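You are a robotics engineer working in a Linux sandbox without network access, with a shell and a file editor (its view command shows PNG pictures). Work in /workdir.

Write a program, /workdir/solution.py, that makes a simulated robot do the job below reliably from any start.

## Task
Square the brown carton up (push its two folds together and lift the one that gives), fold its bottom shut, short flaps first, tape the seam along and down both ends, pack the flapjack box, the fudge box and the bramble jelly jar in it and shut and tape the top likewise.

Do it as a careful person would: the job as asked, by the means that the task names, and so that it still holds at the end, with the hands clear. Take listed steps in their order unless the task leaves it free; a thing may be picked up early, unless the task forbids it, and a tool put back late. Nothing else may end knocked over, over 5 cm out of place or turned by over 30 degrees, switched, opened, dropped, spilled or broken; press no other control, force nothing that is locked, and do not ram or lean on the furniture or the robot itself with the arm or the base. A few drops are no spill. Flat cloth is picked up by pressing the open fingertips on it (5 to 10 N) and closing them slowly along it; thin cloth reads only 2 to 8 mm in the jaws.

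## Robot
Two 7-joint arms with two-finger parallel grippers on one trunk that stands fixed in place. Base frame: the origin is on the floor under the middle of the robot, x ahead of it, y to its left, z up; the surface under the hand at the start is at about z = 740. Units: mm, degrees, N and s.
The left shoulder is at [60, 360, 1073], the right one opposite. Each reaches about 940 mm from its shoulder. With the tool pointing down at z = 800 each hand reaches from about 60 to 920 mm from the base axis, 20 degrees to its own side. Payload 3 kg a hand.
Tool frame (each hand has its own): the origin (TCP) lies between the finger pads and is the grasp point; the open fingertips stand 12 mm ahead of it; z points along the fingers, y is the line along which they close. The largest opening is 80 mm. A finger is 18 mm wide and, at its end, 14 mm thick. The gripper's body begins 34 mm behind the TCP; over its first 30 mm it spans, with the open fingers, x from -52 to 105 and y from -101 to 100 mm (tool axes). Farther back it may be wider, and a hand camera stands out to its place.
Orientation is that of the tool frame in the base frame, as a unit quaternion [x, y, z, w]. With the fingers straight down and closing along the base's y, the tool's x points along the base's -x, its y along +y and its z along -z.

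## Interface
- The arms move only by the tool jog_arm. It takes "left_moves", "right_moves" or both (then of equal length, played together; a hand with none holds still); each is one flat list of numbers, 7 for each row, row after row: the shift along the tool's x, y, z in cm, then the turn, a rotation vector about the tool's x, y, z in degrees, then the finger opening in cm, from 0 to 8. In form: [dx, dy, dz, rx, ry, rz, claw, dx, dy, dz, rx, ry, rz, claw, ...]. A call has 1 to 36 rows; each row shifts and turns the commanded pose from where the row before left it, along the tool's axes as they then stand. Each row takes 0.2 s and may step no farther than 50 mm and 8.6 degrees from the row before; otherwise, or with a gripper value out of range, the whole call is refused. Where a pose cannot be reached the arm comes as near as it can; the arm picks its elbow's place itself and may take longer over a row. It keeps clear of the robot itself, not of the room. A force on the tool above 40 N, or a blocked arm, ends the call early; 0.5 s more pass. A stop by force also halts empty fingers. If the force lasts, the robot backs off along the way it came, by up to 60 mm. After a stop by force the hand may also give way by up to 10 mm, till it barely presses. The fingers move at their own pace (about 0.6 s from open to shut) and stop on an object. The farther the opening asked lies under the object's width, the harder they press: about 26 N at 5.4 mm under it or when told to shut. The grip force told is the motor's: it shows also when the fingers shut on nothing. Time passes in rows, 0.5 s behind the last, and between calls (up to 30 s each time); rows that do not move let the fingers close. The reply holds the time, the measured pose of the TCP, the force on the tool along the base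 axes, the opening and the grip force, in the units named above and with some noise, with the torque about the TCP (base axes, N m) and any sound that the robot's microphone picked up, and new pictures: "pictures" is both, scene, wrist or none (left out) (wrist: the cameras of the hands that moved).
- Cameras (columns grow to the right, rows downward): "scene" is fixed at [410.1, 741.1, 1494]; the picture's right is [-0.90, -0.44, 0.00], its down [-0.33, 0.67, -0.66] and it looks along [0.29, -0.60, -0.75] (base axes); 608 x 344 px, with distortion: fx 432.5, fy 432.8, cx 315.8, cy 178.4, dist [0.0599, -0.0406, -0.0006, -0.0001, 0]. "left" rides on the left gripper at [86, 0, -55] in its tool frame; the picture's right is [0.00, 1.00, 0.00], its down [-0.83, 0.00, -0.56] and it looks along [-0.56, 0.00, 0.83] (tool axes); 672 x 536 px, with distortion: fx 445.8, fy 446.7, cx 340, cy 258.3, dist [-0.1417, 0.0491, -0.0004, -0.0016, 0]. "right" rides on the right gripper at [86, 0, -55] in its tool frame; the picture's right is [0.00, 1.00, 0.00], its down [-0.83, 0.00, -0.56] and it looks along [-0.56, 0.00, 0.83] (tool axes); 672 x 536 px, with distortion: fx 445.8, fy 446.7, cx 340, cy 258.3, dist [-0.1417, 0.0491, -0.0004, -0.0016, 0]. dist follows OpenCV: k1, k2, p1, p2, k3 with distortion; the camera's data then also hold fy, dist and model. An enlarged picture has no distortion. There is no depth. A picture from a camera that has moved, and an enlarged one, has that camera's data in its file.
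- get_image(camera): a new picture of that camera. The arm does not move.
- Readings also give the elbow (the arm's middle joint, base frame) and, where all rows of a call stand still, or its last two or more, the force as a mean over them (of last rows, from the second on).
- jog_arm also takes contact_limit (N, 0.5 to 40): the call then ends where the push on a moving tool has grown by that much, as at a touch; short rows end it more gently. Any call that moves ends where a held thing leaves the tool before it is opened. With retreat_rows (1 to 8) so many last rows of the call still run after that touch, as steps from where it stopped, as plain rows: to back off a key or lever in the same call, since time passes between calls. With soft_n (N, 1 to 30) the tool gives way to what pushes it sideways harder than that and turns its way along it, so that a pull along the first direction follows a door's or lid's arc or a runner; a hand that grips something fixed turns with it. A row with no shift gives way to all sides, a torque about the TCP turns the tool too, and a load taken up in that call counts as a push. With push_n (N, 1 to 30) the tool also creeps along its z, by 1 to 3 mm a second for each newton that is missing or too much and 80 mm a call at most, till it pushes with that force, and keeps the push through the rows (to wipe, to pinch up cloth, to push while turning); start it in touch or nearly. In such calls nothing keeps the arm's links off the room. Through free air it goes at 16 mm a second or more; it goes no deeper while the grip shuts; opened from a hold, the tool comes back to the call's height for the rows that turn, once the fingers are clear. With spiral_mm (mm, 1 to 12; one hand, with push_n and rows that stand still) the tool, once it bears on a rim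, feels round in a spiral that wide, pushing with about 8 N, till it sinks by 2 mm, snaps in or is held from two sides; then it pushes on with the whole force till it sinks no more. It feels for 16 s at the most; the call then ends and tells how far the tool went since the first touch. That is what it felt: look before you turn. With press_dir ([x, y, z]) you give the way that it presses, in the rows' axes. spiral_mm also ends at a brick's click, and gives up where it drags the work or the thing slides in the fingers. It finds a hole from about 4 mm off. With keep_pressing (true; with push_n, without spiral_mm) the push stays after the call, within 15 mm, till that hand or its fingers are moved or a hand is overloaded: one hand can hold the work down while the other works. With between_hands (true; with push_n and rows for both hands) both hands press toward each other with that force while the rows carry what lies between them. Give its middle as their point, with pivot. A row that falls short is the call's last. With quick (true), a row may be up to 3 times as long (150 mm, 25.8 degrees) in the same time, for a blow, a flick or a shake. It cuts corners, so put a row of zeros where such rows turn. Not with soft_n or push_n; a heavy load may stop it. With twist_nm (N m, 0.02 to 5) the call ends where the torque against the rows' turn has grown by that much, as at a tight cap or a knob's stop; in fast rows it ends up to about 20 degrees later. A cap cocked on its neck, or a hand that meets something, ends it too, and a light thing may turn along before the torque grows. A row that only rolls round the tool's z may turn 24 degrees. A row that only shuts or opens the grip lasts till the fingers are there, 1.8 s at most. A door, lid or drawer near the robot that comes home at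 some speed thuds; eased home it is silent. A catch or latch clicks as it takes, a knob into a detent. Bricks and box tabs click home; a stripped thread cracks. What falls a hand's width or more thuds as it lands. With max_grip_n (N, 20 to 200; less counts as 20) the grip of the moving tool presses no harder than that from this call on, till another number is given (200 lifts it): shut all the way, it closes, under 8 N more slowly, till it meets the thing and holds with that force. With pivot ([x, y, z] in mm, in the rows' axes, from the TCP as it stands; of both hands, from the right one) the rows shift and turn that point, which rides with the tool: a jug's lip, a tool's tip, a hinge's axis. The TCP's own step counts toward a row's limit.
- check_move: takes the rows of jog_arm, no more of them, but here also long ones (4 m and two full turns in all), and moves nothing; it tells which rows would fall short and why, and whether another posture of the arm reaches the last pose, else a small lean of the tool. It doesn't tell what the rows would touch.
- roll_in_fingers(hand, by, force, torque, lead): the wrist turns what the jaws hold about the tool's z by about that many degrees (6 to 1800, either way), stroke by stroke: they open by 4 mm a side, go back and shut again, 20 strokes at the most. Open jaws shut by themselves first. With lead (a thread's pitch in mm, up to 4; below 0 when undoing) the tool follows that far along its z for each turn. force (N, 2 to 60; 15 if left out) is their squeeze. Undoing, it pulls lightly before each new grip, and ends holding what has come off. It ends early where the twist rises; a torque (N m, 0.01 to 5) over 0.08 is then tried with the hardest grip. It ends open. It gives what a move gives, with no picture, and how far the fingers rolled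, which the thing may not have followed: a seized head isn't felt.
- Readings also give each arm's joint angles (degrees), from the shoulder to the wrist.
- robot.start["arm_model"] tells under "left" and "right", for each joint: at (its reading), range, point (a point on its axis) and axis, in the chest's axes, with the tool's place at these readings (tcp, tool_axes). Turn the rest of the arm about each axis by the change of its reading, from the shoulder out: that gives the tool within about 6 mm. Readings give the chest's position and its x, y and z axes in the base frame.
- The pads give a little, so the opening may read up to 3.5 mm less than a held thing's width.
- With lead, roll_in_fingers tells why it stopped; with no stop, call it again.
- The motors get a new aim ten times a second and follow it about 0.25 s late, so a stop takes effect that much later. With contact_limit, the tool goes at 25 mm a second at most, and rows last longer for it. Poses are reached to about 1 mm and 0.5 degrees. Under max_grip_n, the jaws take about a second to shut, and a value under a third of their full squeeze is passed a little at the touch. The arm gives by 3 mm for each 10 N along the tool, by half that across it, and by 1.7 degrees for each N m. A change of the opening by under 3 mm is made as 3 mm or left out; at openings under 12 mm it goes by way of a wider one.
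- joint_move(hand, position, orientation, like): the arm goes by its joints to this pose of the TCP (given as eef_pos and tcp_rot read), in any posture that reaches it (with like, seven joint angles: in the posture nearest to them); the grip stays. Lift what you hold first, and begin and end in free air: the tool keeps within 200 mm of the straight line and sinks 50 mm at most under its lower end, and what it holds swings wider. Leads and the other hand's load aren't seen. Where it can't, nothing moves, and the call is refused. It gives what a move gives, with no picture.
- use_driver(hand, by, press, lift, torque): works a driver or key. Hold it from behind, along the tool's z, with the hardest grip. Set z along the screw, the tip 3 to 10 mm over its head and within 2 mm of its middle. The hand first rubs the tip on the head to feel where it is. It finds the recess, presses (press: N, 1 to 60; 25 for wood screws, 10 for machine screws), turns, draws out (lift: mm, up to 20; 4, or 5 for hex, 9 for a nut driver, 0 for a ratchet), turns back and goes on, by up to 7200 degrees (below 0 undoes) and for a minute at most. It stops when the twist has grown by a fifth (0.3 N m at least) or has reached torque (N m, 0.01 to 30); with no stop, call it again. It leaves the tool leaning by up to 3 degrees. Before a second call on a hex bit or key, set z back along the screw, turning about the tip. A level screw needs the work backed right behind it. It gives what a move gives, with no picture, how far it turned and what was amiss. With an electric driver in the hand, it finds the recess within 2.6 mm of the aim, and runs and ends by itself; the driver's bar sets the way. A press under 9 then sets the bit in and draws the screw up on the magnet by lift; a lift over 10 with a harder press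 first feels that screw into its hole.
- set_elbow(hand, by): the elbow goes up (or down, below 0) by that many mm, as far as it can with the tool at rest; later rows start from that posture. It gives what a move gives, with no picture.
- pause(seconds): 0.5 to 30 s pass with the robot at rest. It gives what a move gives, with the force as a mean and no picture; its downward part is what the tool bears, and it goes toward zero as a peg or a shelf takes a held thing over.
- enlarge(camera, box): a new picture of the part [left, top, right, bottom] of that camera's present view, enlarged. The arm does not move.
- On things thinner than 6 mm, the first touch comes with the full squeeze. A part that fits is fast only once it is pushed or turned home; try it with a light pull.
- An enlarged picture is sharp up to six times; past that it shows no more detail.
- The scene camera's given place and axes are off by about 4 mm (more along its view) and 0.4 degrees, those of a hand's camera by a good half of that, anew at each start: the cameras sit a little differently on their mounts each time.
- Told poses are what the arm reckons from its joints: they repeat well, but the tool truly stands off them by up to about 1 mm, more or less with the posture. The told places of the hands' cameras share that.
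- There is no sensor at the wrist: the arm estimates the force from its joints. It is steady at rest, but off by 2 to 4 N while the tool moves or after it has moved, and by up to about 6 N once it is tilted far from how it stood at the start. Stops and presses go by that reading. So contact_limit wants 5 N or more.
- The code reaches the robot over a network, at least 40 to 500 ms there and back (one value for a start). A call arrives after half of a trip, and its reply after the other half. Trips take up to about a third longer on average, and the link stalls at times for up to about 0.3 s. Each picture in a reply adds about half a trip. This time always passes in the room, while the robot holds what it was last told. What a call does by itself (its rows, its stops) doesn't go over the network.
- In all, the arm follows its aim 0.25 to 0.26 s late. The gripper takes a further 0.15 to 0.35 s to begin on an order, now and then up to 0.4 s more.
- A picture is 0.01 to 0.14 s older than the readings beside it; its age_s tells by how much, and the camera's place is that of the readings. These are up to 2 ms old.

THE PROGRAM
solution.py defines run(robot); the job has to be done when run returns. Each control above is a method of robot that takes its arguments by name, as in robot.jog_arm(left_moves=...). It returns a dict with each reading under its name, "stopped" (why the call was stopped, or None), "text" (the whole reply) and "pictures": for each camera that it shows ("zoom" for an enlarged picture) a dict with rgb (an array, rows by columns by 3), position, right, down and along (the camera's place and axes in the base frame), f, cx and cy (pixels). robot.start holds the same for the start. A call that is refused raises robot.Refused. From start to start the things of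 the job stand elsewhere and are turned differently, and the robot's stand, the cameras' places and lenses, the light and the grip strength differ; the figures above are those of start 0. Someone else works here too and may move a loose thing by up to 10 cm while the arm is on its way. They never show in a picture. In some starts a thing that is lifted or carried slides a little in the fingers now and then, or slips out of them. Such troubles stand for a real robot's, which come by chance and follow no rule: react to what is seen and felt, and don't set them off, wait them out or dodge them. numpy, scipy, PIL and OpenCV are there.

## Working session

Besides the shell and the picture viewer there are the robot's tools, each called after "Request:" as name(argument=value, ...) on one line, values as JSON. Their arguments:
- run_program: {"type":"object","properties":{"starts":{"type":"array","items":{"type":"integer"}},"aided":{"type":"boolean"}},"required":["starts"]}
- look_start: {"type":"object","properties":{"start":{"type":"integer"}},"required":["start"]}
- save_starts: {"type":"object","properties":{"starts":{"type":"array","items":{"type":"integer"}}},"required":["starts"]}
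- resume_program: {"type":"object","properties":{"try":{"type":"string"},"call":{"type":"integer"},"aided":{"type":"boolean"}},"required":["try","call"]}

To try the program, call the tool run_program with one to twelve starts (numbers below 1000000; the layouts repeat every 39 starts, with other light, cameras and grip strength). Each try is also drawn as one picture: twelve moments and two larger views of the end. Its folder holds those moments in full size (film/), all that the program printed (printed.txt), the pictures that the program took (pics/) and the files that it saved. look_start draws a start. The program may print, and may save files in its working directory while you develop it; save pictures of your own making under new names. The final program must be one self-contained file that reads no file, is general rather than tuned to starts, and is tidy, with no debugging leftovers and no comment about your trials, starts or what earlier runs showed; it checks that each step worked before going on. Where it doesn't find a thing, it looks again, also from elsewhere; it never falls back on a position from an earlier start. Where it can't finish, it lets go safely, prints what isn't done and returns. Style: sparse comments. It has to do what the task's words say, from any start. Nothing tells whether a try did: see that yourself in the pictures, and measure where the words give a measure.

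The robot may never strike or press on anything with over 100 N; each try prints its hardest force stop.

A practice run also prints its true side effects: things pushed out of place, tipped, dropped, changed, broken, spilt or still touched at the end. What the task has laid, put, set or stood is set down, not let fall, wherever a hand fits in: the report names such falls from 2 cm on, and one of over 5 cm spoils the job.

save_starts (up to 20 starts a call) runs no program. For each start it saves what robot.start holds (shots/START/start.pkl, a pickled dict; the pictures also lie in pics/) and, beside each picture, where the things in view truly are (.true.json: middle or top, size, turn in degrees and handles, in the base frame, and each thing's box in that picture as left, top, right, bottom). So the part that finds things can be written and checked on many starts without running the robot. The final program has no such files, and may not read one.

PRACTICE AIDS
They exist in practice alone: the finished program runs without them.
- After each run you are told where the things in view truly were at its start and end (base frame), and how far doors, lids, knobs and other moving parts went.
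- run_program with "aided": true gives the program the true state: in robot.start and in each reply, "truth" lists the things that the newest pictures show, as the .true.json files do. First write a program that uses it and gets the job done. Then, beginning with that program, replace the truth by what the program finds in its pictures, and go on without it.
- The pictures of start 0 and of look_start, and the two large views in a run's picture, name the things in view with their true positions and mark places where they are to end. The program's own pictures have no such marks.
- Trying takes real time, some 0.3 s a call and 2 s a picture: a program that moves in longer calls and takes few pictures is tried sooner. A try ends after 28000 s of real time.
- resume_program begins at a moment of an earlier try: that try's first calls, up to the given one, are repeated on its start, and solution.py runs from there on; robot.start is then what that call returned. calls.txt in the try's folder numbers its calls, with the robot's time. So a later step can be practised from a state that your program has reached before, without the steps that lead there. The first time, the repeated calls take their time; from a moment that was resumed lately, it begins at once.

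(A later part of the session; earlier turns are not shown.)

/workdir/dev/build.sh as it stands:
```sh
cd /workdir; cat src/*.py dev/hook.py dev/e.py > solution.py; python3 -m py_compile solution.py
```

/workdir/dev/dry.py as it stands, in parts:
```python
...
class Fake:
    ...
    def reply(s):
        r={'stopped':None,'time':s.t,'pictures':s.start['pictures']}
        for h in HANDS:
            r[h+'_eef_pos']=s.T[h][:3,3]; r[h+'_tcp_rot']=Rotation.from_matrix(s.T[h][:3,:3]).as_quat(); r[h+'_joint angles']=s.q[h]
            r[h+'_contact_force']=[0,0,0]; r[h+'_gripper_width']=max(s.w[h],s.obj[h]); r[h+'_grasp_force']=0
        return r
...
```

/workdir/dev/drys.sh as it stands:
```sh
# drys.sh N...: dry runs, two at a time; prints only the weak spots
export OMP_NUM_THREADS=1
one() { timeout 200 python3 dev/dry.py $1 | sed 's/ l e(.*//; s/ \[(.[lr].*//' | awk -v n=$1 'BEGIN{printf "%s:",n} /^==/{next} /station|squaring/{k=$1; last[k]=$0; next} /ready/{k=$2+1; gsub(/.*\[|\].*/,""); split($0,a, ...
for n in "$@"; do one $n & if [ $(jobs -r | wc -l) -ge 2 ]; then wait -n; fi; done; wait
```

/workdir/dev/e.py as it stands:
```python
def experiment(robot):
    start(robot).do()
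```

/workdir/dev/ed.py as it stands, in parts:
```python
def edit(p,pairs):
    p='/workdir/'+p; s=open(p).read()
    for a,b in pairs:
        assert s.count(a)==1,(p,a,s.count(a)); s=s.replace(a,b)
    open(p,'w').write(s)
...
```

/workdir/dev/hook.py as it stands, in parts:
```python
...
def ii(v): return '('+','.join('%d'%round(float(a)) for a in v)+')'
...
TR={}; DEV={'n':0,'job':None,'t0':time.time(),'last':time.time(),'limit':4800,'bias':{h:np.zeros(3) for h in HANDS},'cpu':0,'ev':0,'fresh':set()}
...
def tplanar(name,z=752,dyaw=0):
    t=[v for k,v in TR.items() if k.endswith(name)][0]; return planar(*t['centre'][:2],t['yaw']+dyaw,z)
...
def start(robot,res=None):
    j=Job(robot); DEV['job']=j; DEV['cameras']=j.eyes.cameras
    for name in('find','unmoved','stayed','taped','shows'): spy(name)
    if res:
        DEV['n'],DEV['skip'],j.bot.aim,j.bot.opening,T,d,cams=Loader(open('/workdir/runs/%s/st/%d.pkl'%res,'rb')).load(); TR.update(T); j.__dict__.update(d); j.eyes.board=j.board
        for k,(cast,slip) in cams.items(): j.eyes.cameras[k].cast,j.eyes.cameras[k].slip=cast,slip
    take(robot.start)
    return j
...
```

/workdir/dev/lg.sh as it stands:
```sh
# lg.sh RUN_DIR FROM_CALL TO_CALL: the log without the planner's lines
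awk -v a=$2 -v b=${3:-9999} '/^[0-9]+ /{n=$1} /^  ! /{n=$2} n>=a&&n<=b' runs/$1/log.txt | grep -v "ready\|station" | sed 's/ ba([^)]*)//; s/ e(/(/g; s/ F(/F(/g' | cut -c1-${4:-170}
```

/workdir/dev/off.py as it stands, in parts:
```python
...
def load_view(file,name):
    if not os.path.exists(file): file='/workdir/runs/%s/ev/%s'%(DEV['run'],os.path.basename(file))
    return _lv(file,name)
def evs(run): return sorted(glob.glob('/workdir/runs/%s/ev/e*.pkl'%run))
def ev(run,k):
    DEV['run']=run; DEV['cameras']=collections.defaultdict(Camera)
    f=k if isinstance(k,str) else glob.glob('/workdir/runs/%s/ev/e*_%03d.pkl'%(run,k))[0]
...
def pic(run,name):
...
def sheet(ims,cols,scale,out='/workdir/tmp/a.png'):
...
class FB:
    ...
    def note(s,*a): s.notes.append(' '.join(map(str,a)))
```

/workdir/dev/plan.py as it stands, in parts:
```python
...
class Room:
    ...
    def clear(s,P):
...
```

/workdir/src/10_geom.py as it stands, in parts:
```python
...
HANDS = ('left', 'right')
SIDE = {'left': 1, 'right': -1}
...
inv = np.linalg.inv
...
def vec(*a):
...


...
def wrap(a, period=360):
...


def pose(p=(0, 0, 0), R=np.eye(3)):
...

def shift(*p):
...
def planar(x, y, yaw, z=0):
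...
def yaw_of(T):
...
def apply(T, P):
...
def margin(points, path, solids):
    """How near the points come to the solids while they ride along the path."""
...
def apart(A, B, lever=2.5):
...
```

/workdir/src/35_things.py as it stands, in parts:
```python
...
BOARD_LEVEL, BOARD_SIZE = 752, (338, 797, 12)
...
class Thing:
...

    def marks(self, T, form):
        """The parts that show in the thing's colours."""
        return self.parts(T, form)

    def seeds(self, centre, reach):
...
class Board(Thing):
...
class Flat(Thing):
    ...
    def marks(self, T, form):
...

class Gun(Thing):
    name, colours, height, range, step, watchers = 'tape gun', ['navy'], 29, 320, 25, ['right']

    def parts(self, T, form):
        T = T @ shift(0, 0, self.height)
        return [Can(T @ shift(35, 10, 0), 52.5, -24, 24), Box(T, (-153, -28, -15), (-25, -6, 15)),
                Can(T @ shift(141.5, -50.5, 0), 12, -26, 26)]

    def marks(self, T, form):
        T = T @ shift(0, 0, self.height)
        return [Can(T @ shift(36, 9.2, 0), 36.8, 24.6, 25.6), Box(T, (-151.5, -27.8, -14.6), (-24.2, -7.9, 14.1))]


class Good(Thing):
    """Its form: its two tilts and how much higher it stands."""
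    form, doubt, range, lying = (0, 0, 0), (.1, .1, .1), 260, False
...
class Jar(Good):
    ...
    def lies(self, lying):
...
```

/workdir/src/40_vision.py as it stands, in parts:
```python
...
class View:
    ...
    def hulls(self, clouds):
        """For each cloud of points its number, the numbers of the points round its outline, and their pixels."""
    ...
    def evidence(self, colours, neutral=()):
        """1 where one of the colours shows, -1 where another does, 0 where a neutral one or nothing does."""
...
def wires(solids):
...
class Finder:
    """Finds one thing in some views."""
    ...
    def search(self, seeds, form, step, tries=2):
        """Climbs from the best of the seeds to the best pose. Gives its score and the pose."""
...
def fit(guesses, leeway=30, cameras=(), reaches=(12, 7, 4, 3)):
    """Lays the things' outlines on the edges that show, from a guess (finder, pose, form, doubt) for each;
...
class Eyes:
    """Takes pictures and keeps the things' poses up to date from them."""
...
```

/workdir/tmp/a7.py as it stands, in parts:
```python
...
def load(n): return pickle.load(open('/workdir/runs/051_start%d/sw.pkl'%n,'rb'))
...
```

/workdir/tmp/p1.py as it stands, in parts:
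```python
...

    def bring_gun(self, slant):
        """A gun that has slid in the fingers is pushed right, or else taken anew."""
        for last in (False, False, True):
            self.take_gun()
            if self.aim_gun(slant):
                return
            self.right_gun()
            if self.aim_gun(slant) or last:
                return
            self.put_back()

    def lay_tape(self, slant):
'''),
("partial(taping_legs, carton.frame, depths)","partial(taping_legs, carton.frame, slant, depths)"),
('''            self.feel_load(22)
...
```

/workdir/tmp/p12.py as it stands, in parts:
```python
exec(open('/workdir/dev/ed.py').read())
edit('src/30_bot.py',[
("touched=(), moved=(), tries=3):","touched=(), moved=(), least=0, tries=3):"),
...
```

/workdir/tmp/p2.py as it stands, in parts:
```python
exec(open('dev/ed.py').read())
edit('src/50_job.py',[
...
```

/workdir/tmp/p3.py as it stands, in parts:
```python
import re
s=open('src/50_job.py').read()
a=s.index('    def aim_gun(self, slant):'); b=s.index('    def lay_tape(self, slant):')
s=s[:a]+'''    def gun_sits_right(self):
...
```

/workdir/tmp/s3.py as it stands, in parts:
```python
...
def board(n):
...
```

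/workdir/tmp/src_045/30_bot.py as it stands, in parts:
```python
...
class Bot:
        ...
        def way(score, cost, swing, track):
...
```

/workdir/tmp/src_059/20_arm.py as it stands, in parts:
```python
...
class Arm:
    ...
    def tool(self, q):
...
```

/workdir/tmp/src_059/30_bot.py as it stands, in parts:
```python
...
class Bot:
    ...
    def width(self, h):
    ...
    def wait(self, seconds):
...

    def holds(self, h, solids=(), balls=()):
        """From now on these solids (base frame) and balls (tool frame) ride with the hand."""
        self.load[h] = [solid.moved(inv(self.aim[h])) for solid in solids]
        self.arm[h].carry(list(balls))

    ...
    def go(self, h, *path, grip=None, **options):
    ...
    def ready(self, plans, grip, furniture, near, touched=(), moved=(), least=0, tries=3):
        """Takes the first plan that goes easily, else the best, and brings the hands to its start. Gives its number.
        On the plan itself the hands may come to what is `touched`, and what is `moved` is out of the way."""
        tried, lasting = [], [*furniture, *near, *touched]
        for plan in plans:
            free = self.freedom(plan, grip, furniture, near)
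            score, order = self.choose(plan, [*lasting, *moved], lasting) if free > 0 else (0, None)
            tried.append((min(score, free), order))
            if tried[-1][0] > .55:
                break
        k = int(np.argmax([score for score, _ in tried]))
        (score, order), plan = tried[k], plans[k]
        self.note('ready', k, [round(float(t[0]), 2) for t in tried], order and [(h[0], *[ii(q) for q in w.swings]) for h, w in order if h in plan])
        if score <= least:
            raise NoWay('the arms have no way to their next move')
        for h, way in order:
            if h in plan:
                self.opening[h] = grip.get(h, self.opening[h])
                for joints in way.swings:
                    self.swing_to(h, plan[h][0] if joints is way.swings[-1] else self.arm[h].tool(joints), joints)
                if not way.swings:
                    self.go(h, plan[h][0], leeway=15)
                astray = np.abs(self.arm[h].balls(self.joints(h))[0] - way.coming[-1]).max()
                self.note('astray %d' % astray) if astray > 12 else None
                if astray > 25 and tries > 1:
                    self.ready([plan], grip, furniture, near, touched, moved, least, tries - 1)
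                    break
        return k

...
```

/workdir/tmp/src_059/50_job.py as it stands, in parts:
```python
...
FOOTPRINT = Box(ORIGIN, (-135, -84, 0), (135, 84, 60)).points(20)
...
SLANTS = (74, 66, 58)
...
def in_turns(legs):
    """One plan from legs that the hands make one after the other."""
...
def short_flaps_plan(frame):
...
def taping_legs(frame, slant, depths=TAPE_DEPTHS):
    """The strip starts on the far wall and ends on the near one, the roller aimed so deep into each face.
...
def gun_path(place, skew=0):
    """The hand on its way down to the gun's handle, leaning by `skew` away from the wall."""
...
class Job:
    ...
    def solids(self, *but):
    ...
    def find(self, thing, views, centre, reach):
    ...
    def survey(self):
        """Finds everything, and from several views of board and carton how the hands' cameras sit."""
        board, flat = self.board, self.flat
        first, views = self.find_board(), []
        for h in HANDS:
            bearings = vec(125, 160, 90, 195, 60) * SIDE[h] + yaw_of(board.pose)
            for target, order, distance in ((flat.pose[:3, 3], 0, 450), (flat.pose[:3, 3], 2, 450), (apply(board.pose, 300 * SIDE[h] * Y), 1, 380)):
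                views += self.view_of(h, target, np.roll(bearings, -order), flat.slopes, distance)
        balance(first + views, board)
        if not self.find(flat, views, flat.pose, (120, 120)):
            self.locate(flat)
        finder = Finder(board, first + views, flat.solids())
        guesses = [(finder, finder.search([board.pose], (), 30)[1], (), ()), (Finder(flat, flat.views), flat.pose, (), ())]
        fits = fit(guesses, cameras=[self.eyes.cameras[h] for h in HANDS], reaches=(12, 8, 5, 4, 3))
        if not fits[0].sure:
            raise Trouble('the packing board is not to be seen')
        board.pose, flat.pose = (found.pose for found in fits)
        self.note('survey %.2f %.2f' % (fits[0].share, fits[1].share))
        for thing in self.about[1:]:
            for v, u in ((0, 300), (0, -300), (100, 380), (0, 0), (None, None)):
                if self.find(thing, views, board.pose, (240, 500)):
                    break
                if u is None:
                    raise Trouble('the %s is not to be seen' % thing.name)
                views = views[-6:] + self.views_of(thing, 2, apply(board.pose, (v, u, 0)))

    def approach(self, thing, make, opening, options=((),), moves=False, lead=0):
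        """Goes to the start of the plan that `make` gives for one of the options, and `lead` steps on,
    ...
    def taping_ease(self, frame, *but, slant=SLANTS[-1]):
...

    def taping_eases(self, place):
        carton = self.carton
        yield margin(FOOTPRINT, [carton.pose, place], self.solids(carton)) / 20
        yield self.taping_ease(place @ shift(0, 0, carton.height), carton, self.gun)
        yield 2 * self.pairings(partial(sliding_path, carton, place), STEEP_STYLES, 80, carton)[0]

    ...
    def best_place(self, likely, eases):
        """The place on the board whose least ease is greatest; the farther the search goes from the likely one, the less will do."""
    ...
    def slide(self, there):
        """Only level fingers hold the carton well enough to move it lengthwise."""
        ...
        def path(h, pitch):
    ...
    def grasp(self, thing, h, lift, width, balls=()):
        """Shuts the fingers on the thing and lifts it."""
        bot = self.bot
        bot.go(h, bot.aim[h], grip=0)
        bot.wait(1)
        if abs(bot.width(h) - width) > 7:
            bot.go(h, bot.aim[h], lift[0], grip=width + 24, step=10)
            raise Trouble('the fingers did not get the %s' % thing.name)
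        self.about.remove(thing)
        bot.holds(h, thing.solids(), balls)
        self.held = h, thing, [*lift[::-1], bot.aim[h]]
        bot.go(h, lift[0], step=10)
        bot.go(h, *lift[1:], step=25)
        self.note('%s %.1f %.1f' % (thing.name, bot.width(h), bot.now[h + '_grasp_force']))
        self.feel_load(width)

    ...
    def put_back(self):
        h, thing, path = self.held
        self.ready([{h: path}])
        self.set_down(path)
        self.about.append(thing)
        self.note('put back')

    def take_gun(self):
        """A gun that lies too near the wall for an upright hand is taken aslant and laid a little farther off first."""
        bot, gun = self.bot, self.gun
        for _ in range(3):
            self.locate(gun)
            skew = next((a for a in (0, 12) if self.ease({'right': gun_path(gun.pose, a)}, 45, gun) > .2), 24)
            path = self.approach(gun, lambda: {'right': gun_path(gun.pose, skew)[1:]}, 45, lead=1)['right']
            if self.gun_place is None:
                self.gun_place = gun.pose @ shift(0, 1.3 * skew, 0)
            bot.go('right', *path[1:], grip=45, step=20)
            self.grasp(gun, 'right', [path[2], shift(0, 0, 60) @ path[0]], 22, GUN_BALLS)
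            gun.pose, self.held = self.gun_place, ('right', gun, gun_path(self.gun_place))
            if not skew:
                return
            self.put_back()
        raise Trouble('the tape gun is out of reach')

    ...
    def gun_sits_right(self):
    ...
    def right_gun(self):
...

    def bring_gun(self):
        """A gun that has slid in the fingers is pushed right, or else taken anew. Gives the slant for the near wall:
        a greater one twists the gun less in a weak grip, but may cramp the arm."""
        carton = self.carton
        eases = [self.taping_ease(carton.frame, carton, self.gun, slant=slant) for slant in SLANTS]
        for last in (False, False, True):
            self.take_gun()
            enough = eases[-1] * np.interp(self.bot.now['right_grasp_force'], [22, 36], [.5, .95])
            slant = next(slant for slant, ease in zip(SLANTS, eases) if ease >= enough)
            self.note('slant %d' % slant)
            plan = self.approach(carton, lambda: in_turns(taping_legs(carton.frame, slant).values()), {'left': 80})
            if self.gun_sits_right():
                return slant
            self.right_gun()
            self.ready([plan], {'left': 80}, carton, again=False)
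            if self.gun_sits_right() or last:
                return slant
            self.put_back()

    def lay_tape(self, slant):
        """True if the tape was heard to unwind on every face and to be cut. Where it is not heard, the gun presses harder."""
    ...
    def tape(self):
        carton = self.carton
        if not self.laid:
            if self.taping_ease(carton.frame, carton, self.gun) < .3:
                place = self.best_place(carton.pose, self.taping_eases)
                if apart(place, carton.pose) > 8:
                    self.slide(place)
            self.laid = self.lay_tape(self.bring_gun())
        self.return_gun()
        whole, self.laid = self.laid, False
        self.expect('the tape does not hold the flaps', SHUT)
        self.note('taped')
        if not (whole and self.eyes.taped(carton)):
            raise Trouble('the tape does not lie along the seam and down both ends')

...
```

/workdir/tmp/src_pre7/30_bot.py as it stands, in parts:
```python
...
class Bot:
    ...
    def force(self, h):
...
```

```bash
cd /workdir; python3 - <<'E'
exec(open('dev/ed.py').read())
edit('src/50_job.py',[("finder.search([board.pose], (), 30)[1]","finder.search(board.seeds(board.pose, (0, 50)), (), 30)[1]")])
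E
cat > tmp/d4.py <<'E'
exec(open('/workdir/dev/off.py').read())
out=[]
for d in sorted(glob.glob('/workdir/runs/05[5-9]_*'))[int(sys.argv[1])::2]:
    run=os.path.basename(d)
    try: e=ev(run,1)
    except Exception: continue
    flat=e['after']; last=int(os.path.basename(evs(run)[0])[1:4])
    names=sorted(os.path.basename(f)[:-4] for f in glob.glob(d+'/ev/v0*.pkl') if int(os.path.basename(f)[1:4])<=last and 'scene' not in f)
    V=[load_view(d+'/ev/%s.pkl'%n,n.split('_')[1]) for n in names]
    TR.clear(); TR.update(e['TR']); B=tplanar('packing board',dyaw=90); board=Board(); F=Finder(board,V,flat.solids())
    T=F.search(board.seeds(B@planar(-20,35,-4),(0,50)),(),30)[1]; f,=fit([(F,T,(),())],reaches=(12,8,5,4,3)); D=inv(B)@f.pose; D0=inv(B)@T
    out.append('%s%s%s'%(run[9:],ii(D0[:2,3]),ii(D[:2,3])))
print(' '.join(out))
E
export OMP_NUM_THREADS=1; time (timeout 280 python3 tmp/d4.py 0 & timeout 280 python3 tmp/d4.py 1; wait)
```

```text
44(-1,1)(-1,-1) 53(-1,1)(-3,-1) 61(-1,-3)(-1,-1) 64(-1,-3)(-1,-5) 68(-2,0)(-2,0) 77(0,-2)(2,-3) 51(1,2)(2,-2) 62(-1,1)(-3,-1) 100(-1,-3)(-2,-2) 102(-1,1)(0,-4) 107(-1,-3)(2,-3) 80(3,-3)(2,-1) 90(-3,2)(-3,1) 94(-1,1)(-1,1) 80(3,-3)(2,-1) 103(-1,-2)(1,-2) 116(0,-2)(0,-2) 82(-2,0)(-2,-3) 86(-3,2)(-2,-2) 89(-1,-3)(-2,-1) 95(-2,1)(-2,2)
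51(0,1)(2,4) 60(0,-2)(-2,-2) 62(-2,0)(-2,-1) 67(-1,1)(-2,0) 70(-1,3)(-1,0) 96(-1,1)(-1,0) 60(0,-2)(-2,-3) 96(-1,1)(-1,0) 101(-2,0)(-1,-3) 103(-1,-2)(1,-1) 111(-1,-3)(-1,-3) 87(-3,0)(-2,-4) 92(-3,-2)(-4,-1) 99(0,-2)(1,-2) 87(-3,0)(-2,-4) 106(-4,-3)(-3,-2) 80(3,-3)(2,-1) 84(-5,-6)(-6,-4) 87(-3,-5)(-2,-4) 93(-1,-3)(-2,-3) 98(1,0)(0,1)
real	0m33.989s
user	1m3.700s
sys	0m1.269s
```

```bash
cd /workdir; ls runs/059_start93/ev | grep "^v2[123]"; cat > tmp/d5.py <<'E'
exec(open('/workdir/dev/off.py').read())
run='059_start93'
names=sorted(os.path.basename(f)[:-4] for f in glob.glob('/workdir/runs/%s/ev/v2[23]*.pkl'%run))[:6]
sheet([pic(run,n) for n in names],3,.6); print(names)
e=ev(run,47); c=e['after']
for k in('flapjack box','fudge box','bramble jelly jar'): t=e['TR'][k]; print(k,apply(inv(c.frame),t['centre']),t.get('tilt'),wrap(t['yaw']-yaw_of(c.frame),180))
print(c.form, apply(inv(e['board'].pose),c.pose[:3,3]))
plan=short_flaps_plan(c.frame)
A={h:Arm(h,vec(60,360*SIDE[h],1073)) for h in HANDS}
for h,q in (('left',(13,8,18,140,38,29,84)),('right',(72,42,-51,101,65,52,84))):
    T=A[h].tool(vec(*q)); print(h,apply(inv(c.frame),T[:3,3]),[ii(apply(inv(c.frame),p[:3,3])) for p in plan[h][1:13]])
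E
python3 tmp/d5.py
```

```text
v210_left.pkl
v217_left.pkl
v218_right.pkl
v224_left.pkl
v227_left.pkl
v228_right.pkl
v235_left.pkl
v236_right.pkl
v238_left.pkl
['v224_left', 'v227_left', 'v228_right', 'v235_left', 'v236_right', 'v238_left']
flapjack box [ -5.9   4.8 -31. ] 0 89.66918069010558
fudge box [-5.6  3.9  7. ] 0 89.66918069010558
bramble jelly jar [ 59.3  -0.6 -15. ] 0 65.66918069010558
[  0.4 -62.    2.3 -59.3   1.7] [-64.3   8.2   0. ]
left [-89.6   8.4  91.2] ['(-153,4,122)', '(-135,4,122)', '(-121,4,121)', '(-108,4,117)', '(-96,4,111)', '(-87,4,103)', '(-80,4,93)', '(-76,4,82)', '(-74,4,71)', '(-72,4,62)', '(-69,4,55)', '(-67,4,46)']
right [ 97.8 -14.2 117. ] ['(153,-4,122)', '(135,-4,122)', '(121,-4,121)', '(108,-4,117)', '(96,-4,111)', '(87,-4,103)', '(80,-4,93)', '(76,-4,82)', '(74,-4,71)', '(72,-4,62)', '(69,-4,55)', '(67,-4,46)']
```

View /workdir/tmp/a.png

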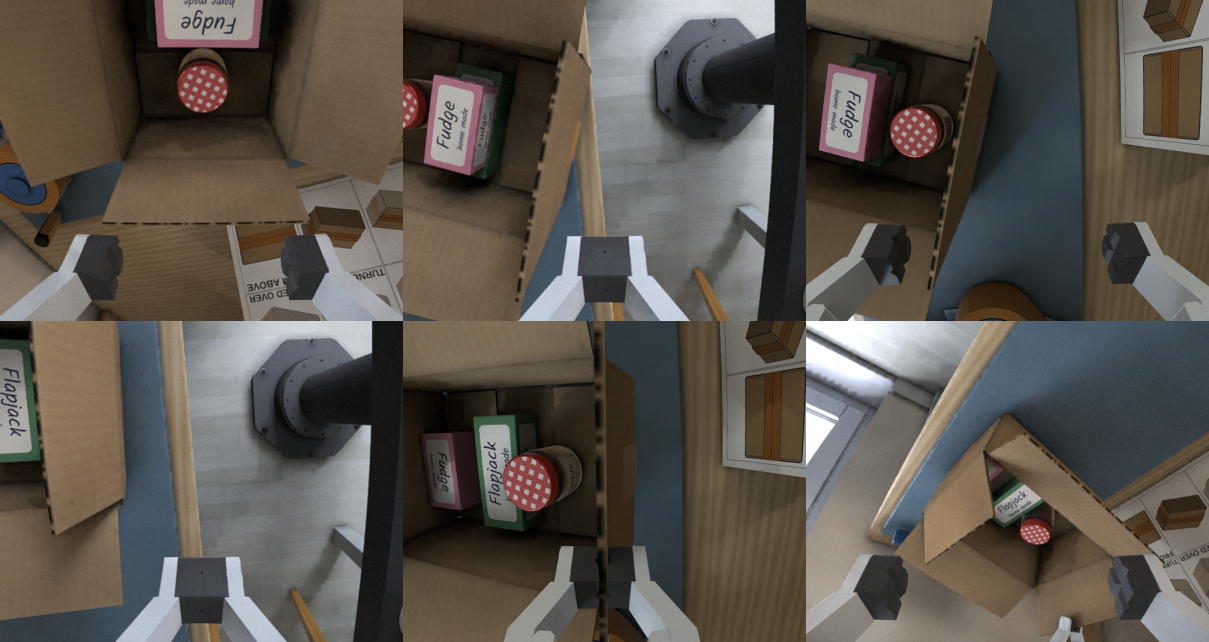

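```bash
cd /workdir; awk '/^[0-9]+ /{n=$1} /^  ! /{n=$2} n>=85&&n<=118' runs/059_start87/log.txt | sed 's/ ba([^)]*)//; s/ bbf.*//' | cut -c1-200; echo; awk '/^[0-9]+ /{n=$1} /^  ! /{n=$2} n>=136&&n<=190' runs/059_start116/log.txt | sed 's/ ba([^)]*)//; s/ bbf.*//' | cut -c1-200
```

```text
  ! 93 SLID tape gun ['(2,0,7)', '(4,-1,-10)']
93 269s tape gun 21.8 20.2 l e(1,0,0) F(-1,0,3) r e(-1,-1,0) F(4,0,-4) | br(-82,87,131) 168.0 90
93 269s slant 74 l e(1,0,0) F(-1,0,3) r e(-1,-1,0) F(4,0,-4) | br(-82,87,131) 168.0 90
    ready 0 [0.66] [('r', '(22,42,-13,72,121,73,82)'), ('l',)]
    refused it found no way there; nothing moved
    98 e22 confirm carton 2.0 2.2 0.55 189 11.3 182 err(0.5,-0.3,0.7)  
    roller 29 10
    ready 0 [0.73] [('l',), ('r',)]
    astray 31
    ready 0 [0.73] [('l',), ('r',)]
  ! 103 SLID tape gun ['(-3,0,-11)', '(-10,1,18)']
104 290s righted l e(0,0,0) F(-2,1,0) r e(0,0,0) F(0,0,-7) | br(-82,87,131) 168.0 90
    ready 0 [0.66] [('r',), ('l',)]
    roller 4 1
110 303s hold l e(0,-1,6) F(-1,0,16) r e(0,0,1) F(0,1,-6) | br(-82,87,131) 168.0 90
111 305s come l e(0,-1,6) F(0,0,0) r e(-1,0,1) F(0,0,0) | br(-82,87,131) 168.0 90
  ! 112 jog_arm  {'heard': 'rip'}
112 307s far l e(0,-1,6) F(0,-1,0) r e(0,-1,1) F(3,-1,-1) | br(-82,87,131) 168.0 90
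113 309s deeper l e(0,-1,6) F(0,0,0) r e(0,-1,1) F(2,0,-2) | br(-82,87,131) 168.0 90
  ! 114 SLID tape gun ['(-100,243,-78)', '(-138,341,-102)']
  ! 114 jog_arm stopped in row 1 (right hand): the held thing left the tool; the commanded pose is now the measured one {'heard': 'snap'}
114 310s TROUBLE a move was stopped in row 1 (right hand): the held thing left the tool l e(0,-2,9) F(0,0,-6) r e(0,0,0) F(1,0,4) | br(-82,87,131) 168.0 90
    ready 1 [0.0, 1.0] [('r', '(24,41,-8,75,14,56,-44)')]
    NO 118 e23 find tape gun [None] err(97.2,-39.2,28.1)  
    ready 9 [0.0, 0.17, 0.0, 0.0, 0.0, 0.0, 0.0, 0.0, 0.0, 1.0] [('r',)]
    NO 120 e24 find tape gun [None] err(97.2,-39.2,28.1)  
    ready 7 [0.0, 0.0, 0.0, 0.0, 0.0, 0.0, 0.0, 0.95] [('r',)]
    NO 122 e25 find tape gun [None] err(97.2,-39.2,28.1)  

  ! 141 SLID tape gun ['(1,1,12)', '(2,0,-20)']
141 389s tape gun 22.0 19.9 l e(0,0,1) F(0,-1,1) r e(0,1,0) F(0,0,-10) | br(-157,163,131) 176.0 90
141 389s slant 58 l e(0,0,1) F(0,-1,1) r e(0,1,0) F(0,0,-10) | br(-157,163,131) 176.0 90
    ready 0 [0.4] [('r', '(-32,39,30,81,85,87,84)'), ('l',)]
    refused it found no way there; nothing moved
    146 e29 confirm carton 6.2 1.6 0.74 244 8.5 240 err(1.4,0.9,-0.1)  
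    roller 25 4
    ready 0 [0.65] [('l',), ('r',)]
  ! 150 SLID tape gun ['(-3,0,-13)', '(-3,1,22)']
151 411s righted l e(0,0,1) F(0,0,0) r e(0,0,0) F(-1,-1,-5) | br(-157,163,131) 176.0 90
    ready 0 [0.41] [('r',), ('l',)]
    roller 1 1
157 423s hold l e(-1,-1,7) F(-1,0,12) r e(0,0,0) F(0,0,-4) | br(-157,161,131) 176.0 90
158 425s come l e(-1,-1,7) F(0,0,0) r e(1,1,0) F(0,0,0) | br(-157,161,131) 176.0 90
  ! 159 jog_arm  {'heard': 'rip'}
159 427s far l e(-2,-1,7) F(-1,1,-1) r e(0,-1,1) F(4,0,0) | br(-157,161,132) 176.0 90
160 429s deeper l e(-2,-1,7) F(-1,1,0) r e(1,0,0) F(1,0,0) | br(-158,161,132) 176.0 90
  ! 161 jog_arm  {'heard': 'rip'}
161 430s up l e(-2,-1,7) F(-2,1,-1) r e(1,0,0) F(3,0,1) | br(-158,161,132) 176.0 90
  ! 162 jog_arm  {'heard': 'rip'}
162 435s over l e(-1,0,5) F(1,0,-3) r e(1,0,5) F(3,1,14) | br(-158,162,131) 176.0 90
  ! 163 jog_arm  {'heard': 'rip, rip'}
163 438s begin l e(-1,0,5) F(1,-1,-4) r e(1,1,5) F(1,1,15) | br(-158,162,131) 176.0 90
  ! 166 jog_arm  {'heard': 'rip, rip, rip, rip'}
166 450s along l e(-1,0,5) F(0,0,-3) r e(0,1,2) F(1,2,8) | br(-157,161,131) 176.0 90
168 456s deeper l e(0,0,5) F(0,1,-2) r e(-1,1,1) F(-4,1,0) | br(-157,161,131) 176.0 90
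  ! 169 SLID tape gun ['(-2,-3,0)', '(-1,4,0)']
169 457s deeper l e(0,0,5) F(0,2,-2) r e(-1,1,0) F(-4,1,0) | br(-157,161,131) 176.0 90
170 458s deeper l e(1,0,5) F(1,2,-2) r e(0,1,0) F(-4,1,0) | br(-157,161,131) 176.0 90
171 459s near l e(0,0,5) F(1,1,-3) r e(-1,0,1) F(-4,2,0) | br(-157,161,131) 176.0 90
172 460s down l e(0,0,5) F(1,2,-2) r e(-1,0,0) F(-1,1,1) | br(-158,162,131) 176.0 90
173 463s deeper l e(0,0,5) F(0,0,-2) r e(0,0,0) F(-1,2,-1) | br(-158,162,131) 176.0 90
  ! 174 jog_arm  {'heard': 'snap'}
174 464s cut l e(0,0,5) F(1,1,-2) r e(0,0,0) F(-3,1,-1) | br(-158,162,131) 176.0 90
  ! 177 SLID tape gun ['(-1,2,0)', '(-2,-4,1)']
    ready 0 [0.85] [('r', '(-72,-71,27,119,78,115,-8)', '(-114,-53,58,145,35,85,-42)')]
  ! 178 other posture right (-72,-71,27,119,78,115,-8) (-12,-49,16,124,41,73,12)
  ! 179 SLID tape gun ['(5,0,22)', '(0,-1,-33)']
    astray 22
  ! 180 SLID tape gun ['(-6,0,-15)', '(0,0,28)']
  ! 181 SLID tape gun ['(0,0,-5)', '(-2,0,5)']
181 479s down l e(0,0,1) F(1,1,-10) r e(-1,0,3) F(-1,0,7) | br(-157,161,131) 176.0 90
184 484s put back l e(0,0,1) F(1,3,-10) r e(-1,0,0) F(-1,-1,-2) | br(-157,161,131) 176.0 90
    ready 0 [1.0] [('l',)]
    ready 0 [0.88] [('r', '(-10,-65,18,163,21,68,-16)')]
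    188 e30 find carton ['0.3 0.50 402'] err(0.3,1.2,0.3)  (-2,90,90,90,90)
    188 e31 -38 5597 -0.45; 30 10740 0.21;   (0,0,0,0,0)
188 491s taped l e(0,1,1) F(2,1,-10) r e(0,0,0) F(-1,-1,-1) | br(-157,161,131) 176.0 90
188 491s TROUBLE the tape does not lie along the seam and down both ends l e(0,1,1) F(2,1,-10) r e(0,0,0) F(-1,-1,-1) | br(-157,161,131) 176.0 90
    ready 0 [0.58] [('r',)]
    192 e32 find tape gun ['0.6 0.96 124'] err(1.0,1.7,0.2)  
    ready 0 [0.53] [('r',)]
    195 e33 confirm tape gun 1.1 1.2 1.00 67 1.3 66 err(1.1,1.9,0.2)  
```

```bash
cd /workdir; grep -h "tape gun [0-9]" runs/05[2-9]_*/log.txt -m1 | awk '{print int($6+.5)}' | sort -n | tr '\n' ' '; echo; sh dev/build.sh; cat > tmp/d6.py <<'E'
import sys; S=int(sys.argv[1]); sys.argv=['x','38']; __name__='lib'
exec(open('/workdir/dev/dry.py').read())
DEV['cameras']=collections.defaultdict(Camera)
load_view=lambda *a:None
j=start(Fake(38),('059_start116',8)); DEV['skip']=0
B=j.board.pose; c=j.carton
print(ii(apply(inv(B),c.pose[:3,3])),round(yaw_of(inv(B)@c.pose)),[round(float(j.taping_ease(c.frame,c,j.gun,slant=s)),2) for s in SLANTS])
t=time.time(); res=[]
for v in (-35,-60,-82,-104):
  for u in range(40,251,30):
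    for yaw in range(12,73,12):
        P=B@planar(v,u,yaw)
        if margin(FOOTPRINT,[P],j.solids(c,*j.goods))<8: continue
        e=j.taping_ease(P@shift(0,0,c.height),*j.about,slant=S)
        if e>.1: res.append((round(float(e),2),v,u,yaw))
print(S,sorted(res)[::-1][:14],time.time()-t)
E
export OMP_NUM_THREADS=1; (timeout 200 python3 tmp/d6.py 66 & timeout 200 python3 tmp/d6.py 74; wait)
cat > tmp/d5.py <<'E'
exec(open('/workdir/dev/off.py').read())
run='059_start87'
names=sorted(os.path.basename(f)[:-4] for f in glob.glob('/workdir/runs/%s/ev/v1[123]*.pkl'%run))[:6]
sheet([pic(run,n) for n in names],3,.6); print(names)
E
python3 tmp/d5.py
```

```text
0 0 0 0 1 1 1 1 1 1 1 1 1 1 1 1 1 1 1 1 1 1 1 1 1 1 1 1 1 1 1 2 2 2 2 2 2 2 2 2 2 2 2 2 3 
(-104,102,0) 41 [0.0, 0.07, 0.4]
74 [(0.66, -60, 250, 24), (0.66, -60, 220, 24), (0.66, -60, 190, 36), (0.66, -60, 160, 36), (0.66, -82, 250, 24), (0.66, -82, 220, 36), (0.66, -82, 220, 12), (0.66, -104, 250, 24), (0.66, -104, 250, 12), (0.66, -104, 220, 36), (0.66, -104, 220, 12), (0.65, -82, 220, 24), (0.64, -82, 190, 36), (0.58, -104, 160, 48)] 33.49768090248108
(-104,102,0) 41 [0.0, 0.07, 0.4]
66 [(0.66, -60, 250, 24), (0.66, -60, 220, 24), (0.66, -60, 190, 36), (0.66, -60, 160, 36), (0.66, -82, 250, 24), (0.66, -82, 220, 36), (0.66, -82, 220, 24), (0.66, -82, 220, 12), (0.66, -82, 190, 36), (0.66, -104, 250, 24), (0.66, -104, 250, 12), (0.66, -104, 220, 36), (0.66, -104, 220, 12), (0.58, -60, 130, 36)] 34.565120697021484
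['v118_right', 'v120_right', 'v122_right', 'v126_right', 'v128_right', 'v130_right']
```

View /workdir/tmp/a.png

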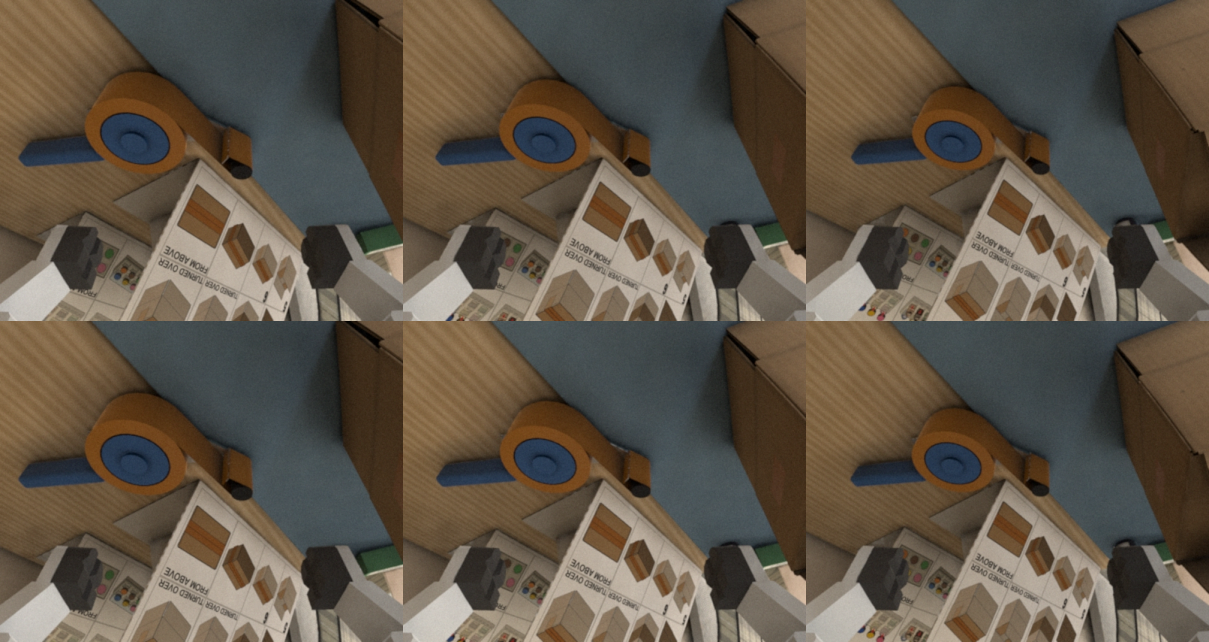

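```bash
cd /workdir; for d in runs/05[2-9]_*; do n=${d##*start}; awk -v d=${d#runs/} -v l=$((n%39)) '/s tape gun [0-9]/{g=$6} /s slant/{s=$4} / deeper/{k++} /s (far|up) /{f+=k;k=0} /s (begin|along) /{k=0} /s (near|down) /{m+=k;k=0} /s cut /{o=o" ["s" f"f+0" n"m+0" c"k+0"]"; f=m=k=0} END{if(g) print g,d,"L"l,o}' $d/log.txt; done | sort -n | cut -c1-100
```

```text
19.9 059_start116 L38  [58 f1 n3 c1] [58 f1 n3 c1] [58 f1 n3 c1]
19.9 059_start80 L2  [74 f1 n0 c2] [74 f1 n0 c0]
20.0 057_start80 L2  [ f3 n3 c3]
20.2 057_start87 L9  [ f1 n3 c1] [ f0 n3 c0] [ f1 n3 c0]
20.2 059_start87 L9 
20.4 055_start60 L21  [ f1 n3 c3]
21.0 055_start51 L12  [ f0 n1 c1]
21.3 056_start51 L12 
21.3 056_start60 L21 
23.4 052_start73 L34  [ f0 n0 c1] [ f0 n0 c1]
23.7 055_start44 L5  [ f0 n0 c0] [ f0 n0 c1]
24.9 059_start89 L11  [74 f0 n0 c0] [74 f0 n0 c0]
27.7 052_start42 L3  [ f0 n0 c0] [ f0 n0 c0]
27.9 059_start106 L28  [74 f0 n0 c0] [74 f0 n0 c0]
28.0 057_start90 L12  [ f0 n0 c0] [ f0 n0 c0]
29.0 057_start101 L23  [ f0 n0 c0] [ f0 n0 c0]
29.2 052_start77 L38 
29.5 055_start77 L38  [ f0 n2 c0] [ f0 n0 c0]
30.1 052_start62 L23 
30.1 055_start62 L23  [ f0 n3 c2] [ f0 n3 c1]
30.3 056_start62 L23 
31.0 055_start96 L18  [ f0 n0 c0] [ f3 n3 c3]
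31.1 056_start96 L18 
31.3 057_start111 L33  [ f0 n0 c0] [ f0 n0 c0]
31.5 057_start94 L16  [ f0 n0 c0] [ f0 n2 c0]
32.8 057_start99 L21  [ f0 n0 c0]
33.1 059_start103 L25  [74 f0 n0 c0] [74 f0 n0 c0]
33.2 057_start103 L25  [ f0 n0 c0]
33.4 059_start93 L15  [74 f0 n0 c0]
34.2 052_start57 L18  [ f0 n0 c0] [ f0 n0 c0]
34.9 059_start98 L20  [74 f0 n0 c0] [74 f0 n0 c0]
35.2 055_start68 L29  [ f0 n0 c0]
38.0 055_start53 L14  [ f0 n0 c0]
38.0 055_start70 L31  [ f0 n1 c0] [ f0 n0 c0]
38.1 052_start53 L14 
38.2 052_start46 L7  [ f0 n0 c0] [ f0 n0 c0]
38.7 057_start100 L22  [ f0 n0 c0] [ f0 n0 c0]
39.0 057_start102 L24  [ f0 n0 c0] [ f0 n0 c0]
39.2 059_start82 L4  [74 f0 n0 c0] [58 f0 n0 c0]
39.3 057_start92 L14  [ f0 n2 c0] [ f0 n0 c0]
39.5 059_start86 L8  [74 f0 n0 c0] [58 f0 n0 c0]
41.2 059_start84 L6  [74 f0 n0 c0]
41.7 059_start95 L17  [74 f0 n0 c0] [74 f0 n0 c0]
43.2 057_start107 L29  [ f0 n0 c0] [ f0 n0 c0]
```

```bash
cd /workdir; python3 - <<'E'
exec(open('dev/ed.py').read())
edit('src/30_bot.py',[("""                if not way.swings:
                    self.go(h, plan[h][0], leeway=15)
""","""                if not way.swings or (h in grip and abs(self.width(h) - grip[h]) > 5):
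                    self.go(h, plan[h][0], leeway=15)
""")])
edit('src/50_job.py',[
("""    def taping_eases(self, place):
        carton = self.carton
        yield margin(FOOTPRINT, [carton.pose, place], self.solids(carton)) / 20
        yield self.taping_ease(place @ shift(0, 0, carton.height), carton, self.gun)
""","""    def best_slant(self, place, squeeze):
        \"\"\"How well the taping goes there, and at which slant. A greater one twists the gun less in a weak grip, but may cramp the arm.\"\"\"
        merits = 1, *(np.interp(squeeze, [21, 28], ends) for ends in ((.8, .95), (.2, .9)))
        frame = place @ shift(0, 0, self.carton.height)
        return max((merit * self.taping_ease(frame, self.carton, self.gun, slant=slant), slant) for slant, merit in zip(SLANTS, merits))

    def taping_eases(self, squeeze, place):
        carton = self.carton
        yield margin(FOOTPRINT, [carton.pose, place], self.solids(carton)) / 20
        yield self.best_slant(place, squeeze)[0]
"""),
("""    def bring_gun(self):
        \"\"\"A gun that has slid in the fingers is pushed right, or else taken anew. Gives the slant for the near wall:
        a greater one twists the gun less in a weak grip, but may cramp the arm.\"\"\"
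        carton = self.carton
        eases = [self.taping_ease(carton.frame, carton, self.gun, slant=slant) for slant in SLANTS]
        for last in (False, False, True):
            self.take_gun()
            enough = eases[-1] * np.interp(self.bot.now['right_grasp_force'], [22, 36], [.5, .95])
            slant = next(slant for slant, ease in zip(SLANTS, eases) if ease >= enough)
            self.note('slant %d' % slant)
            plan = self.approach(carton, lambda: in_turns(taping_legs(carton.frame, slant).values()), {'left': 80})
            if self.gun_sits_right():
                return slant
            self.right_gun()
            self.ready([plan], {'left': 80}, carton, again=False)
            if self.gun_sits_right() or last:
                return slant
            self.put_back()
""","""    def bring_gun(self, slant):
        \"\"\"A gun that has slid in the fingers is pushed right, or else taken anew.\"\"\"
        carton = self.carton
        for last in (False, False, True):
            self.take_gun()
            plan = self.approach(carton, lambda: in_turns(taping_legs(carton.frame, slant).values()), {'left': 80})
            if self.gun_sits_right():
                return
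            self.right_gun()
            self.ready([plan], {'left': 80}, carton, again=False)
            if self.gun_sits_right() or last:
                return
            self.put_back()
"""),
("""            if self.taping_ease(carton.frame, carton, self.gun) < .3:
                place = self.best_place(carton.pose, self.taping_eases)
                if apart(place, carton.pose) > 8:
                    self.slide(place)
            self.laid = self.lay_tape(self.bring_gun())
""","""            squeeze = self.bot.squeeze('right')
            if self.best_slant(carton.pose, squeeze)[0] < .3:
                place = self.best_place(carton.pose, partial(self.taping_eases, squeeze))
                if apart(place, carton.pose) > 8:
                    self.slide(place)
            slant = self.best_slant(carton.pose, squeeze)[1]
            self.note('slant %d squeeze %.1f' % (slant, squeeze))
            self.bring_gun(slant)
            self.laid = self.lay_tape(slant)
"""),
("""        bot.go(h, bot.aim[h], grip=0)
        bot.wait(1)
        if abs(bot.width(h) - width) > 7:""","""        bot.squeeze(h)
        if abs(bot.width(h) - width) > 7:"""),
("""                self.about.append(thing)
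            bot.holds(h)
            bot.opening[h], self.held = 80, None
        for h in HANDS:
            with contextlib.suppress(Trouble):
                back = bot.aim[h] @ shift(0, 0, -20)
""","""                self.about.append(thing)
            if thing is self.gun:
                thing.yaws = range(0, 360, 30)
            bot.holds(h)
            bot.opening[h], self.held = 80, None
        for h in HANDS:
            with contextlib.suppress(Trouble):
                if not bot.load[h]:
                    bot.go(h, bot.aim[h], grip=max(bot.opening[h], 16))
                back = bot.aim[h] @ shift(0, 0, -20)
""")])
edit('src/30_bot.py',[("""    def holds(self, h,""","""    def squeeze(self, h):
        \"\"\"Shuts the fingers and gives their force.\"\"\"
        self.go(h, self.aim[h], grip=0)
        self.wait(1)
        return self.now[h + '_grasp_force']

    def holds(self, h,""")])
E
sed -i "s/r\[h+'_grasp_force'\]=0/r[h+'_grasp_force']=float(os.environ.get('GRIP',35))/" dev/dry.py; sed -n 80,120p dev/dry.py
cat > tmp/d7.py <<'E'
exec(open('/workdir/dev/off.py').read())
run='059_start87'
for k in (23,24,25):
    e=ev(run,k); g=e['thing']; g.yaws=range(0,360,30); eyes=Eyes(FB(),e['board']); t=time.time()
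    r=eyes.find(g,*e['args']); print(k,r,eyes.bot.notes,apply(inv(e['board'].pose),g.pose[:3,3]),yaw_of(inv(e['board'].pose)@g.pose),'%.1f'%(time.time()-t))
v=e['args'][0][0]; im=np.ascontiguousarray(np.dstack([(v.evidence(['navy'])>0)*255,(v.evidence(['orange'])>0)*150,v.weight*40]).astype(np.uint8))
for _,_,h in v.hulls(wires(g.solids()+g.marks(g.pose,()))): cv2.polylines(im,[np.int32(h)],True,(255,255,255),1)
sheet([im],1,.9)
E
python3 tmp/d7.py
```

```text
    def __init__(s,th,*a): s.thing=th
    def search(s,seeds,*a): return 1,seeds[0]
if not os.environ.get('SEE'):
    Eyes.view=lambda self,name,reply=None: self.bot.call('get_image',camera=name) and name
    Job.find_board=d_find_board; Finder=DFinder; balance=lambda *a:None; fit=lambda g,**k:[Fit(x[1],(),1,1,99) for x in g]
Eyes.find=d_find; Eyes.unmoved=Eyes.taped=Eyes.shows=lambda *a:True; _alt=itertools.cycle([False,True]); Eyes.shows_roller=lambda *a:next(_alt)
Eyes.stayed=lambda *a:np.zeros(5,bool)
spy=lambda name:None
_grasp,_holds=Job.grasp,Bot.holds
def grasp(self,thing,h,lift,width,*a): self.bot.robot.obj[h]=width; return _grasp(self,thing,h,lift,width,*a)
def holds(self,h,solids=(),balls=()):
    if not solids: self.robot.obj[h]=0
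    return _holds(self,h,solids,balls)
Job.grasp,Bot.holds=grasp,holds
if __name__=='__main__':
    N=int(sys.argv[1]); run(Fake(N)); print(''.join(l for l in open('log.txt') if 'heard' not in l))
23 True ["find tape gun ['1.1 0.25 30']"] [ 255.1 -100.4    0. ] 159.17213663714844 0.4
24 True ["find tape gun ['0.8 0.27 64']"] [ 255.  -100.5    0. ] 159.34367602051395 1.4
25 True ["find tape gun ['0.6 0.28 98']"] [ 254.9 -100.7    0. ] 159.14554263476106 3.0
```

```bash
cd /workdir; python3 - <<'E'
exec(open('dev/ed.py').read())
edit('src/35_things.py',[("""class Gun(Thing):
    name, colours, height, range, step, watchers = 'tape gun', ['navy'], 29, 320, 25, ['right']

    def parts(self, T, form):
        T = T @ shift(0, 0, self.height)
""","""class Gun(Thing):
    \"\"\"Its form: how much higher than the board it lies.\"\"\"
    name, colours, height, range, step, watchers = 'tape gun', ['navy'], 29, 320, 25, ['right']
    form, doubt = (0,), (.1,)

    @property
    def bed(self):
        return self.pose @ shift(0, 0, self.form)

    def guesses(self, inset):
        return [((-BOARD_SIZE[2] * (inset < -8),), self.doubt)]

    def parts(self, T, form):
        T = T @ shift(0, 0, self.height + form[0])
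"""),("""    def marks(self, T, form):
        T = T @ shift(0, 0, self.height)
""","""    def marks(self, T, form):
        T = T @ shift(0, 0, self.height + form[0])
""")])
edit('src/50_job.py',[("gun_path(gun.pose, a)","gun_path(gun.bed, a)"),("gun_path(gun.pose, skew)","gun_path(gun.bed, skew)"),
("self.gun_place = gun.pose @ shift(0, 1.3 * skew, 0)","self.gun_place = gun.bed @ shift(0, 1.3 * skew, 0)"),
("gun.pose, self.held = self.gun_place, ('right', gun, gun_path(self.gun_place))","gun.pose, gun.form, self.held = self.gun_place, Gun.form, ('right', gun, gun_path(self.gun_place))")])
E
sed -i 's/if th is j.gun: return tplanar(.tape gun.),()/if th is j.gun: return tplanar("tape gun"),(0,)/' dev/hook.py; sed -i 's/g.marks(g.pose,())/g.marks(g.pose,g.form)/' tmp/d7.py; python3 tmp/d7.py; sh dev/build.sh; (GRIP=20 W=330 bash dev/drys.sh 38 23; ) ; grep -h "slant\|slid\|station" tmp/dry_start38/log.txt | cut -c1-70 | tail -12
```

```text
23 True ["find tape gun ['1.1 0.32 37']"] [262.4 -93.6   0. ] 160.50094701981746 0.3
24 True ["find tape gun ['0.8 0.31 72']"] [262.3 -94.1   0. ] 159.90958018449132 1.3
25 True ["find tape gun ['0.6 0.30 107']"] [262.2 -94.2   0. ] 159.64733173176714 2.2
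38: Stopped: there is no place on the board where both arms can work. Not done: square the carton up, fold the bottom shut, tape the bottom, turn the carton over, pack the flapjack box, pack the fudge box, pack the bramble jelly jar, fold the top shut, tape the top. 12 13s TROUBLE there is no place on the board where both arms c
23: Stopped: there is no place on the board where both arms can work. Not done: square the carton up, fold the bottom shut, tape the bottom, turn the carton over, pack the flapjack box, pack the fudge box, pack the bramble jelly jar, fold the top shut, tape the top. 12 13s TROUBLE there is no place on the board where both arms c
== 1 choose_station call 12 real 1 cpu 1
```

```bash
cd /workdir; sed -i 's/def search(s,seeds,\*a): return 1,seeds\[0\]/def search(s,seeds,*a): return 1,seeds[len(seeds)\/\/2]/' dev/dry.py; (GRIP=20 W=330 bash dev/drys.sh 38 23; ) ; grep -h "slant\|slid\|station" tmp/dry_start38/log.txt | cut -c1-70 | tail -12
```

```text
38: pressed lift[ 0.0 0.16 ] slid slid flapjack[ 0.0 0.0 ] fudge[ 0.0 ] bramble[ 0.0 0.0 ] (401,58s) | station (-82,130,0) 42 14 0.61 squaring -75 -33 (-104,100,0) () 15 1.00 0.69
23: pressed slid slid righted[ 0.28 ] hold[ 0.28 ] bramble[ 0.06 ] flapjack[ 0.0 0.0 ] fudge[ 0.0 ] bramble[ 0.0 0.0 ] (413,78s) | station (-104,130,0) 42 4 0.23 squaring -75 -15 (-120,115,0) () 15 1.00 0.56
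== 1 choose_station call 12 real 1 cpu 1
    station (-104,115,0) 42 0 0.24
    station (-104,100,0) 42 1 0.28
75 139s slid l e(0,0,0) F(0,0,0) r e(0,0,0) F(0,0,0) | br(1,100,2) ba(
    station (-104,100,0) 42 0 0.10
    station (-104,115,0) 42 1 0.27
    station (-82,115,0) 42 5 0.32
    station (-104,130,0) 42 11 0.38
    station (-82,130,0) 42 14 0.61
152 275s slid l e(0,0,0) F(0,0,0) r e(0,0,0) F(0,0,0) | br(1,100,2) ba
152 275s slant 74 squeeze 20.0 l e(0,0,0) F(0,0,0) r e(0,0,0) F(0,0,0)
348 597s slant 74 squeeze 20.0 l e(0,0,0) F(0,0,0) r e(0,0,0) F(0,0,0)
```

```bash
cd /workdir; (GRIP=20 W=330 bash dev/drys.sh 21 9; )
```

```text
9: spread[ gap200/1 ] (327,54s) | station (-104,10,0) -12 22 0.66 squaring 0 -18 (-104,10,0) () 0 0.77 0.77
21: flapjack[ 0.0 ] fudge[ 0.0 ] pressed slid slid flapjack[ 0.0 ] fudge[ 0.0 ] bramble[ 0.0 0.0 ] (416,58s) | station (-82,130,0) 42 14 0.66 squaring -75 -15 (-120,115,0) () 15 1.00 0.70
```

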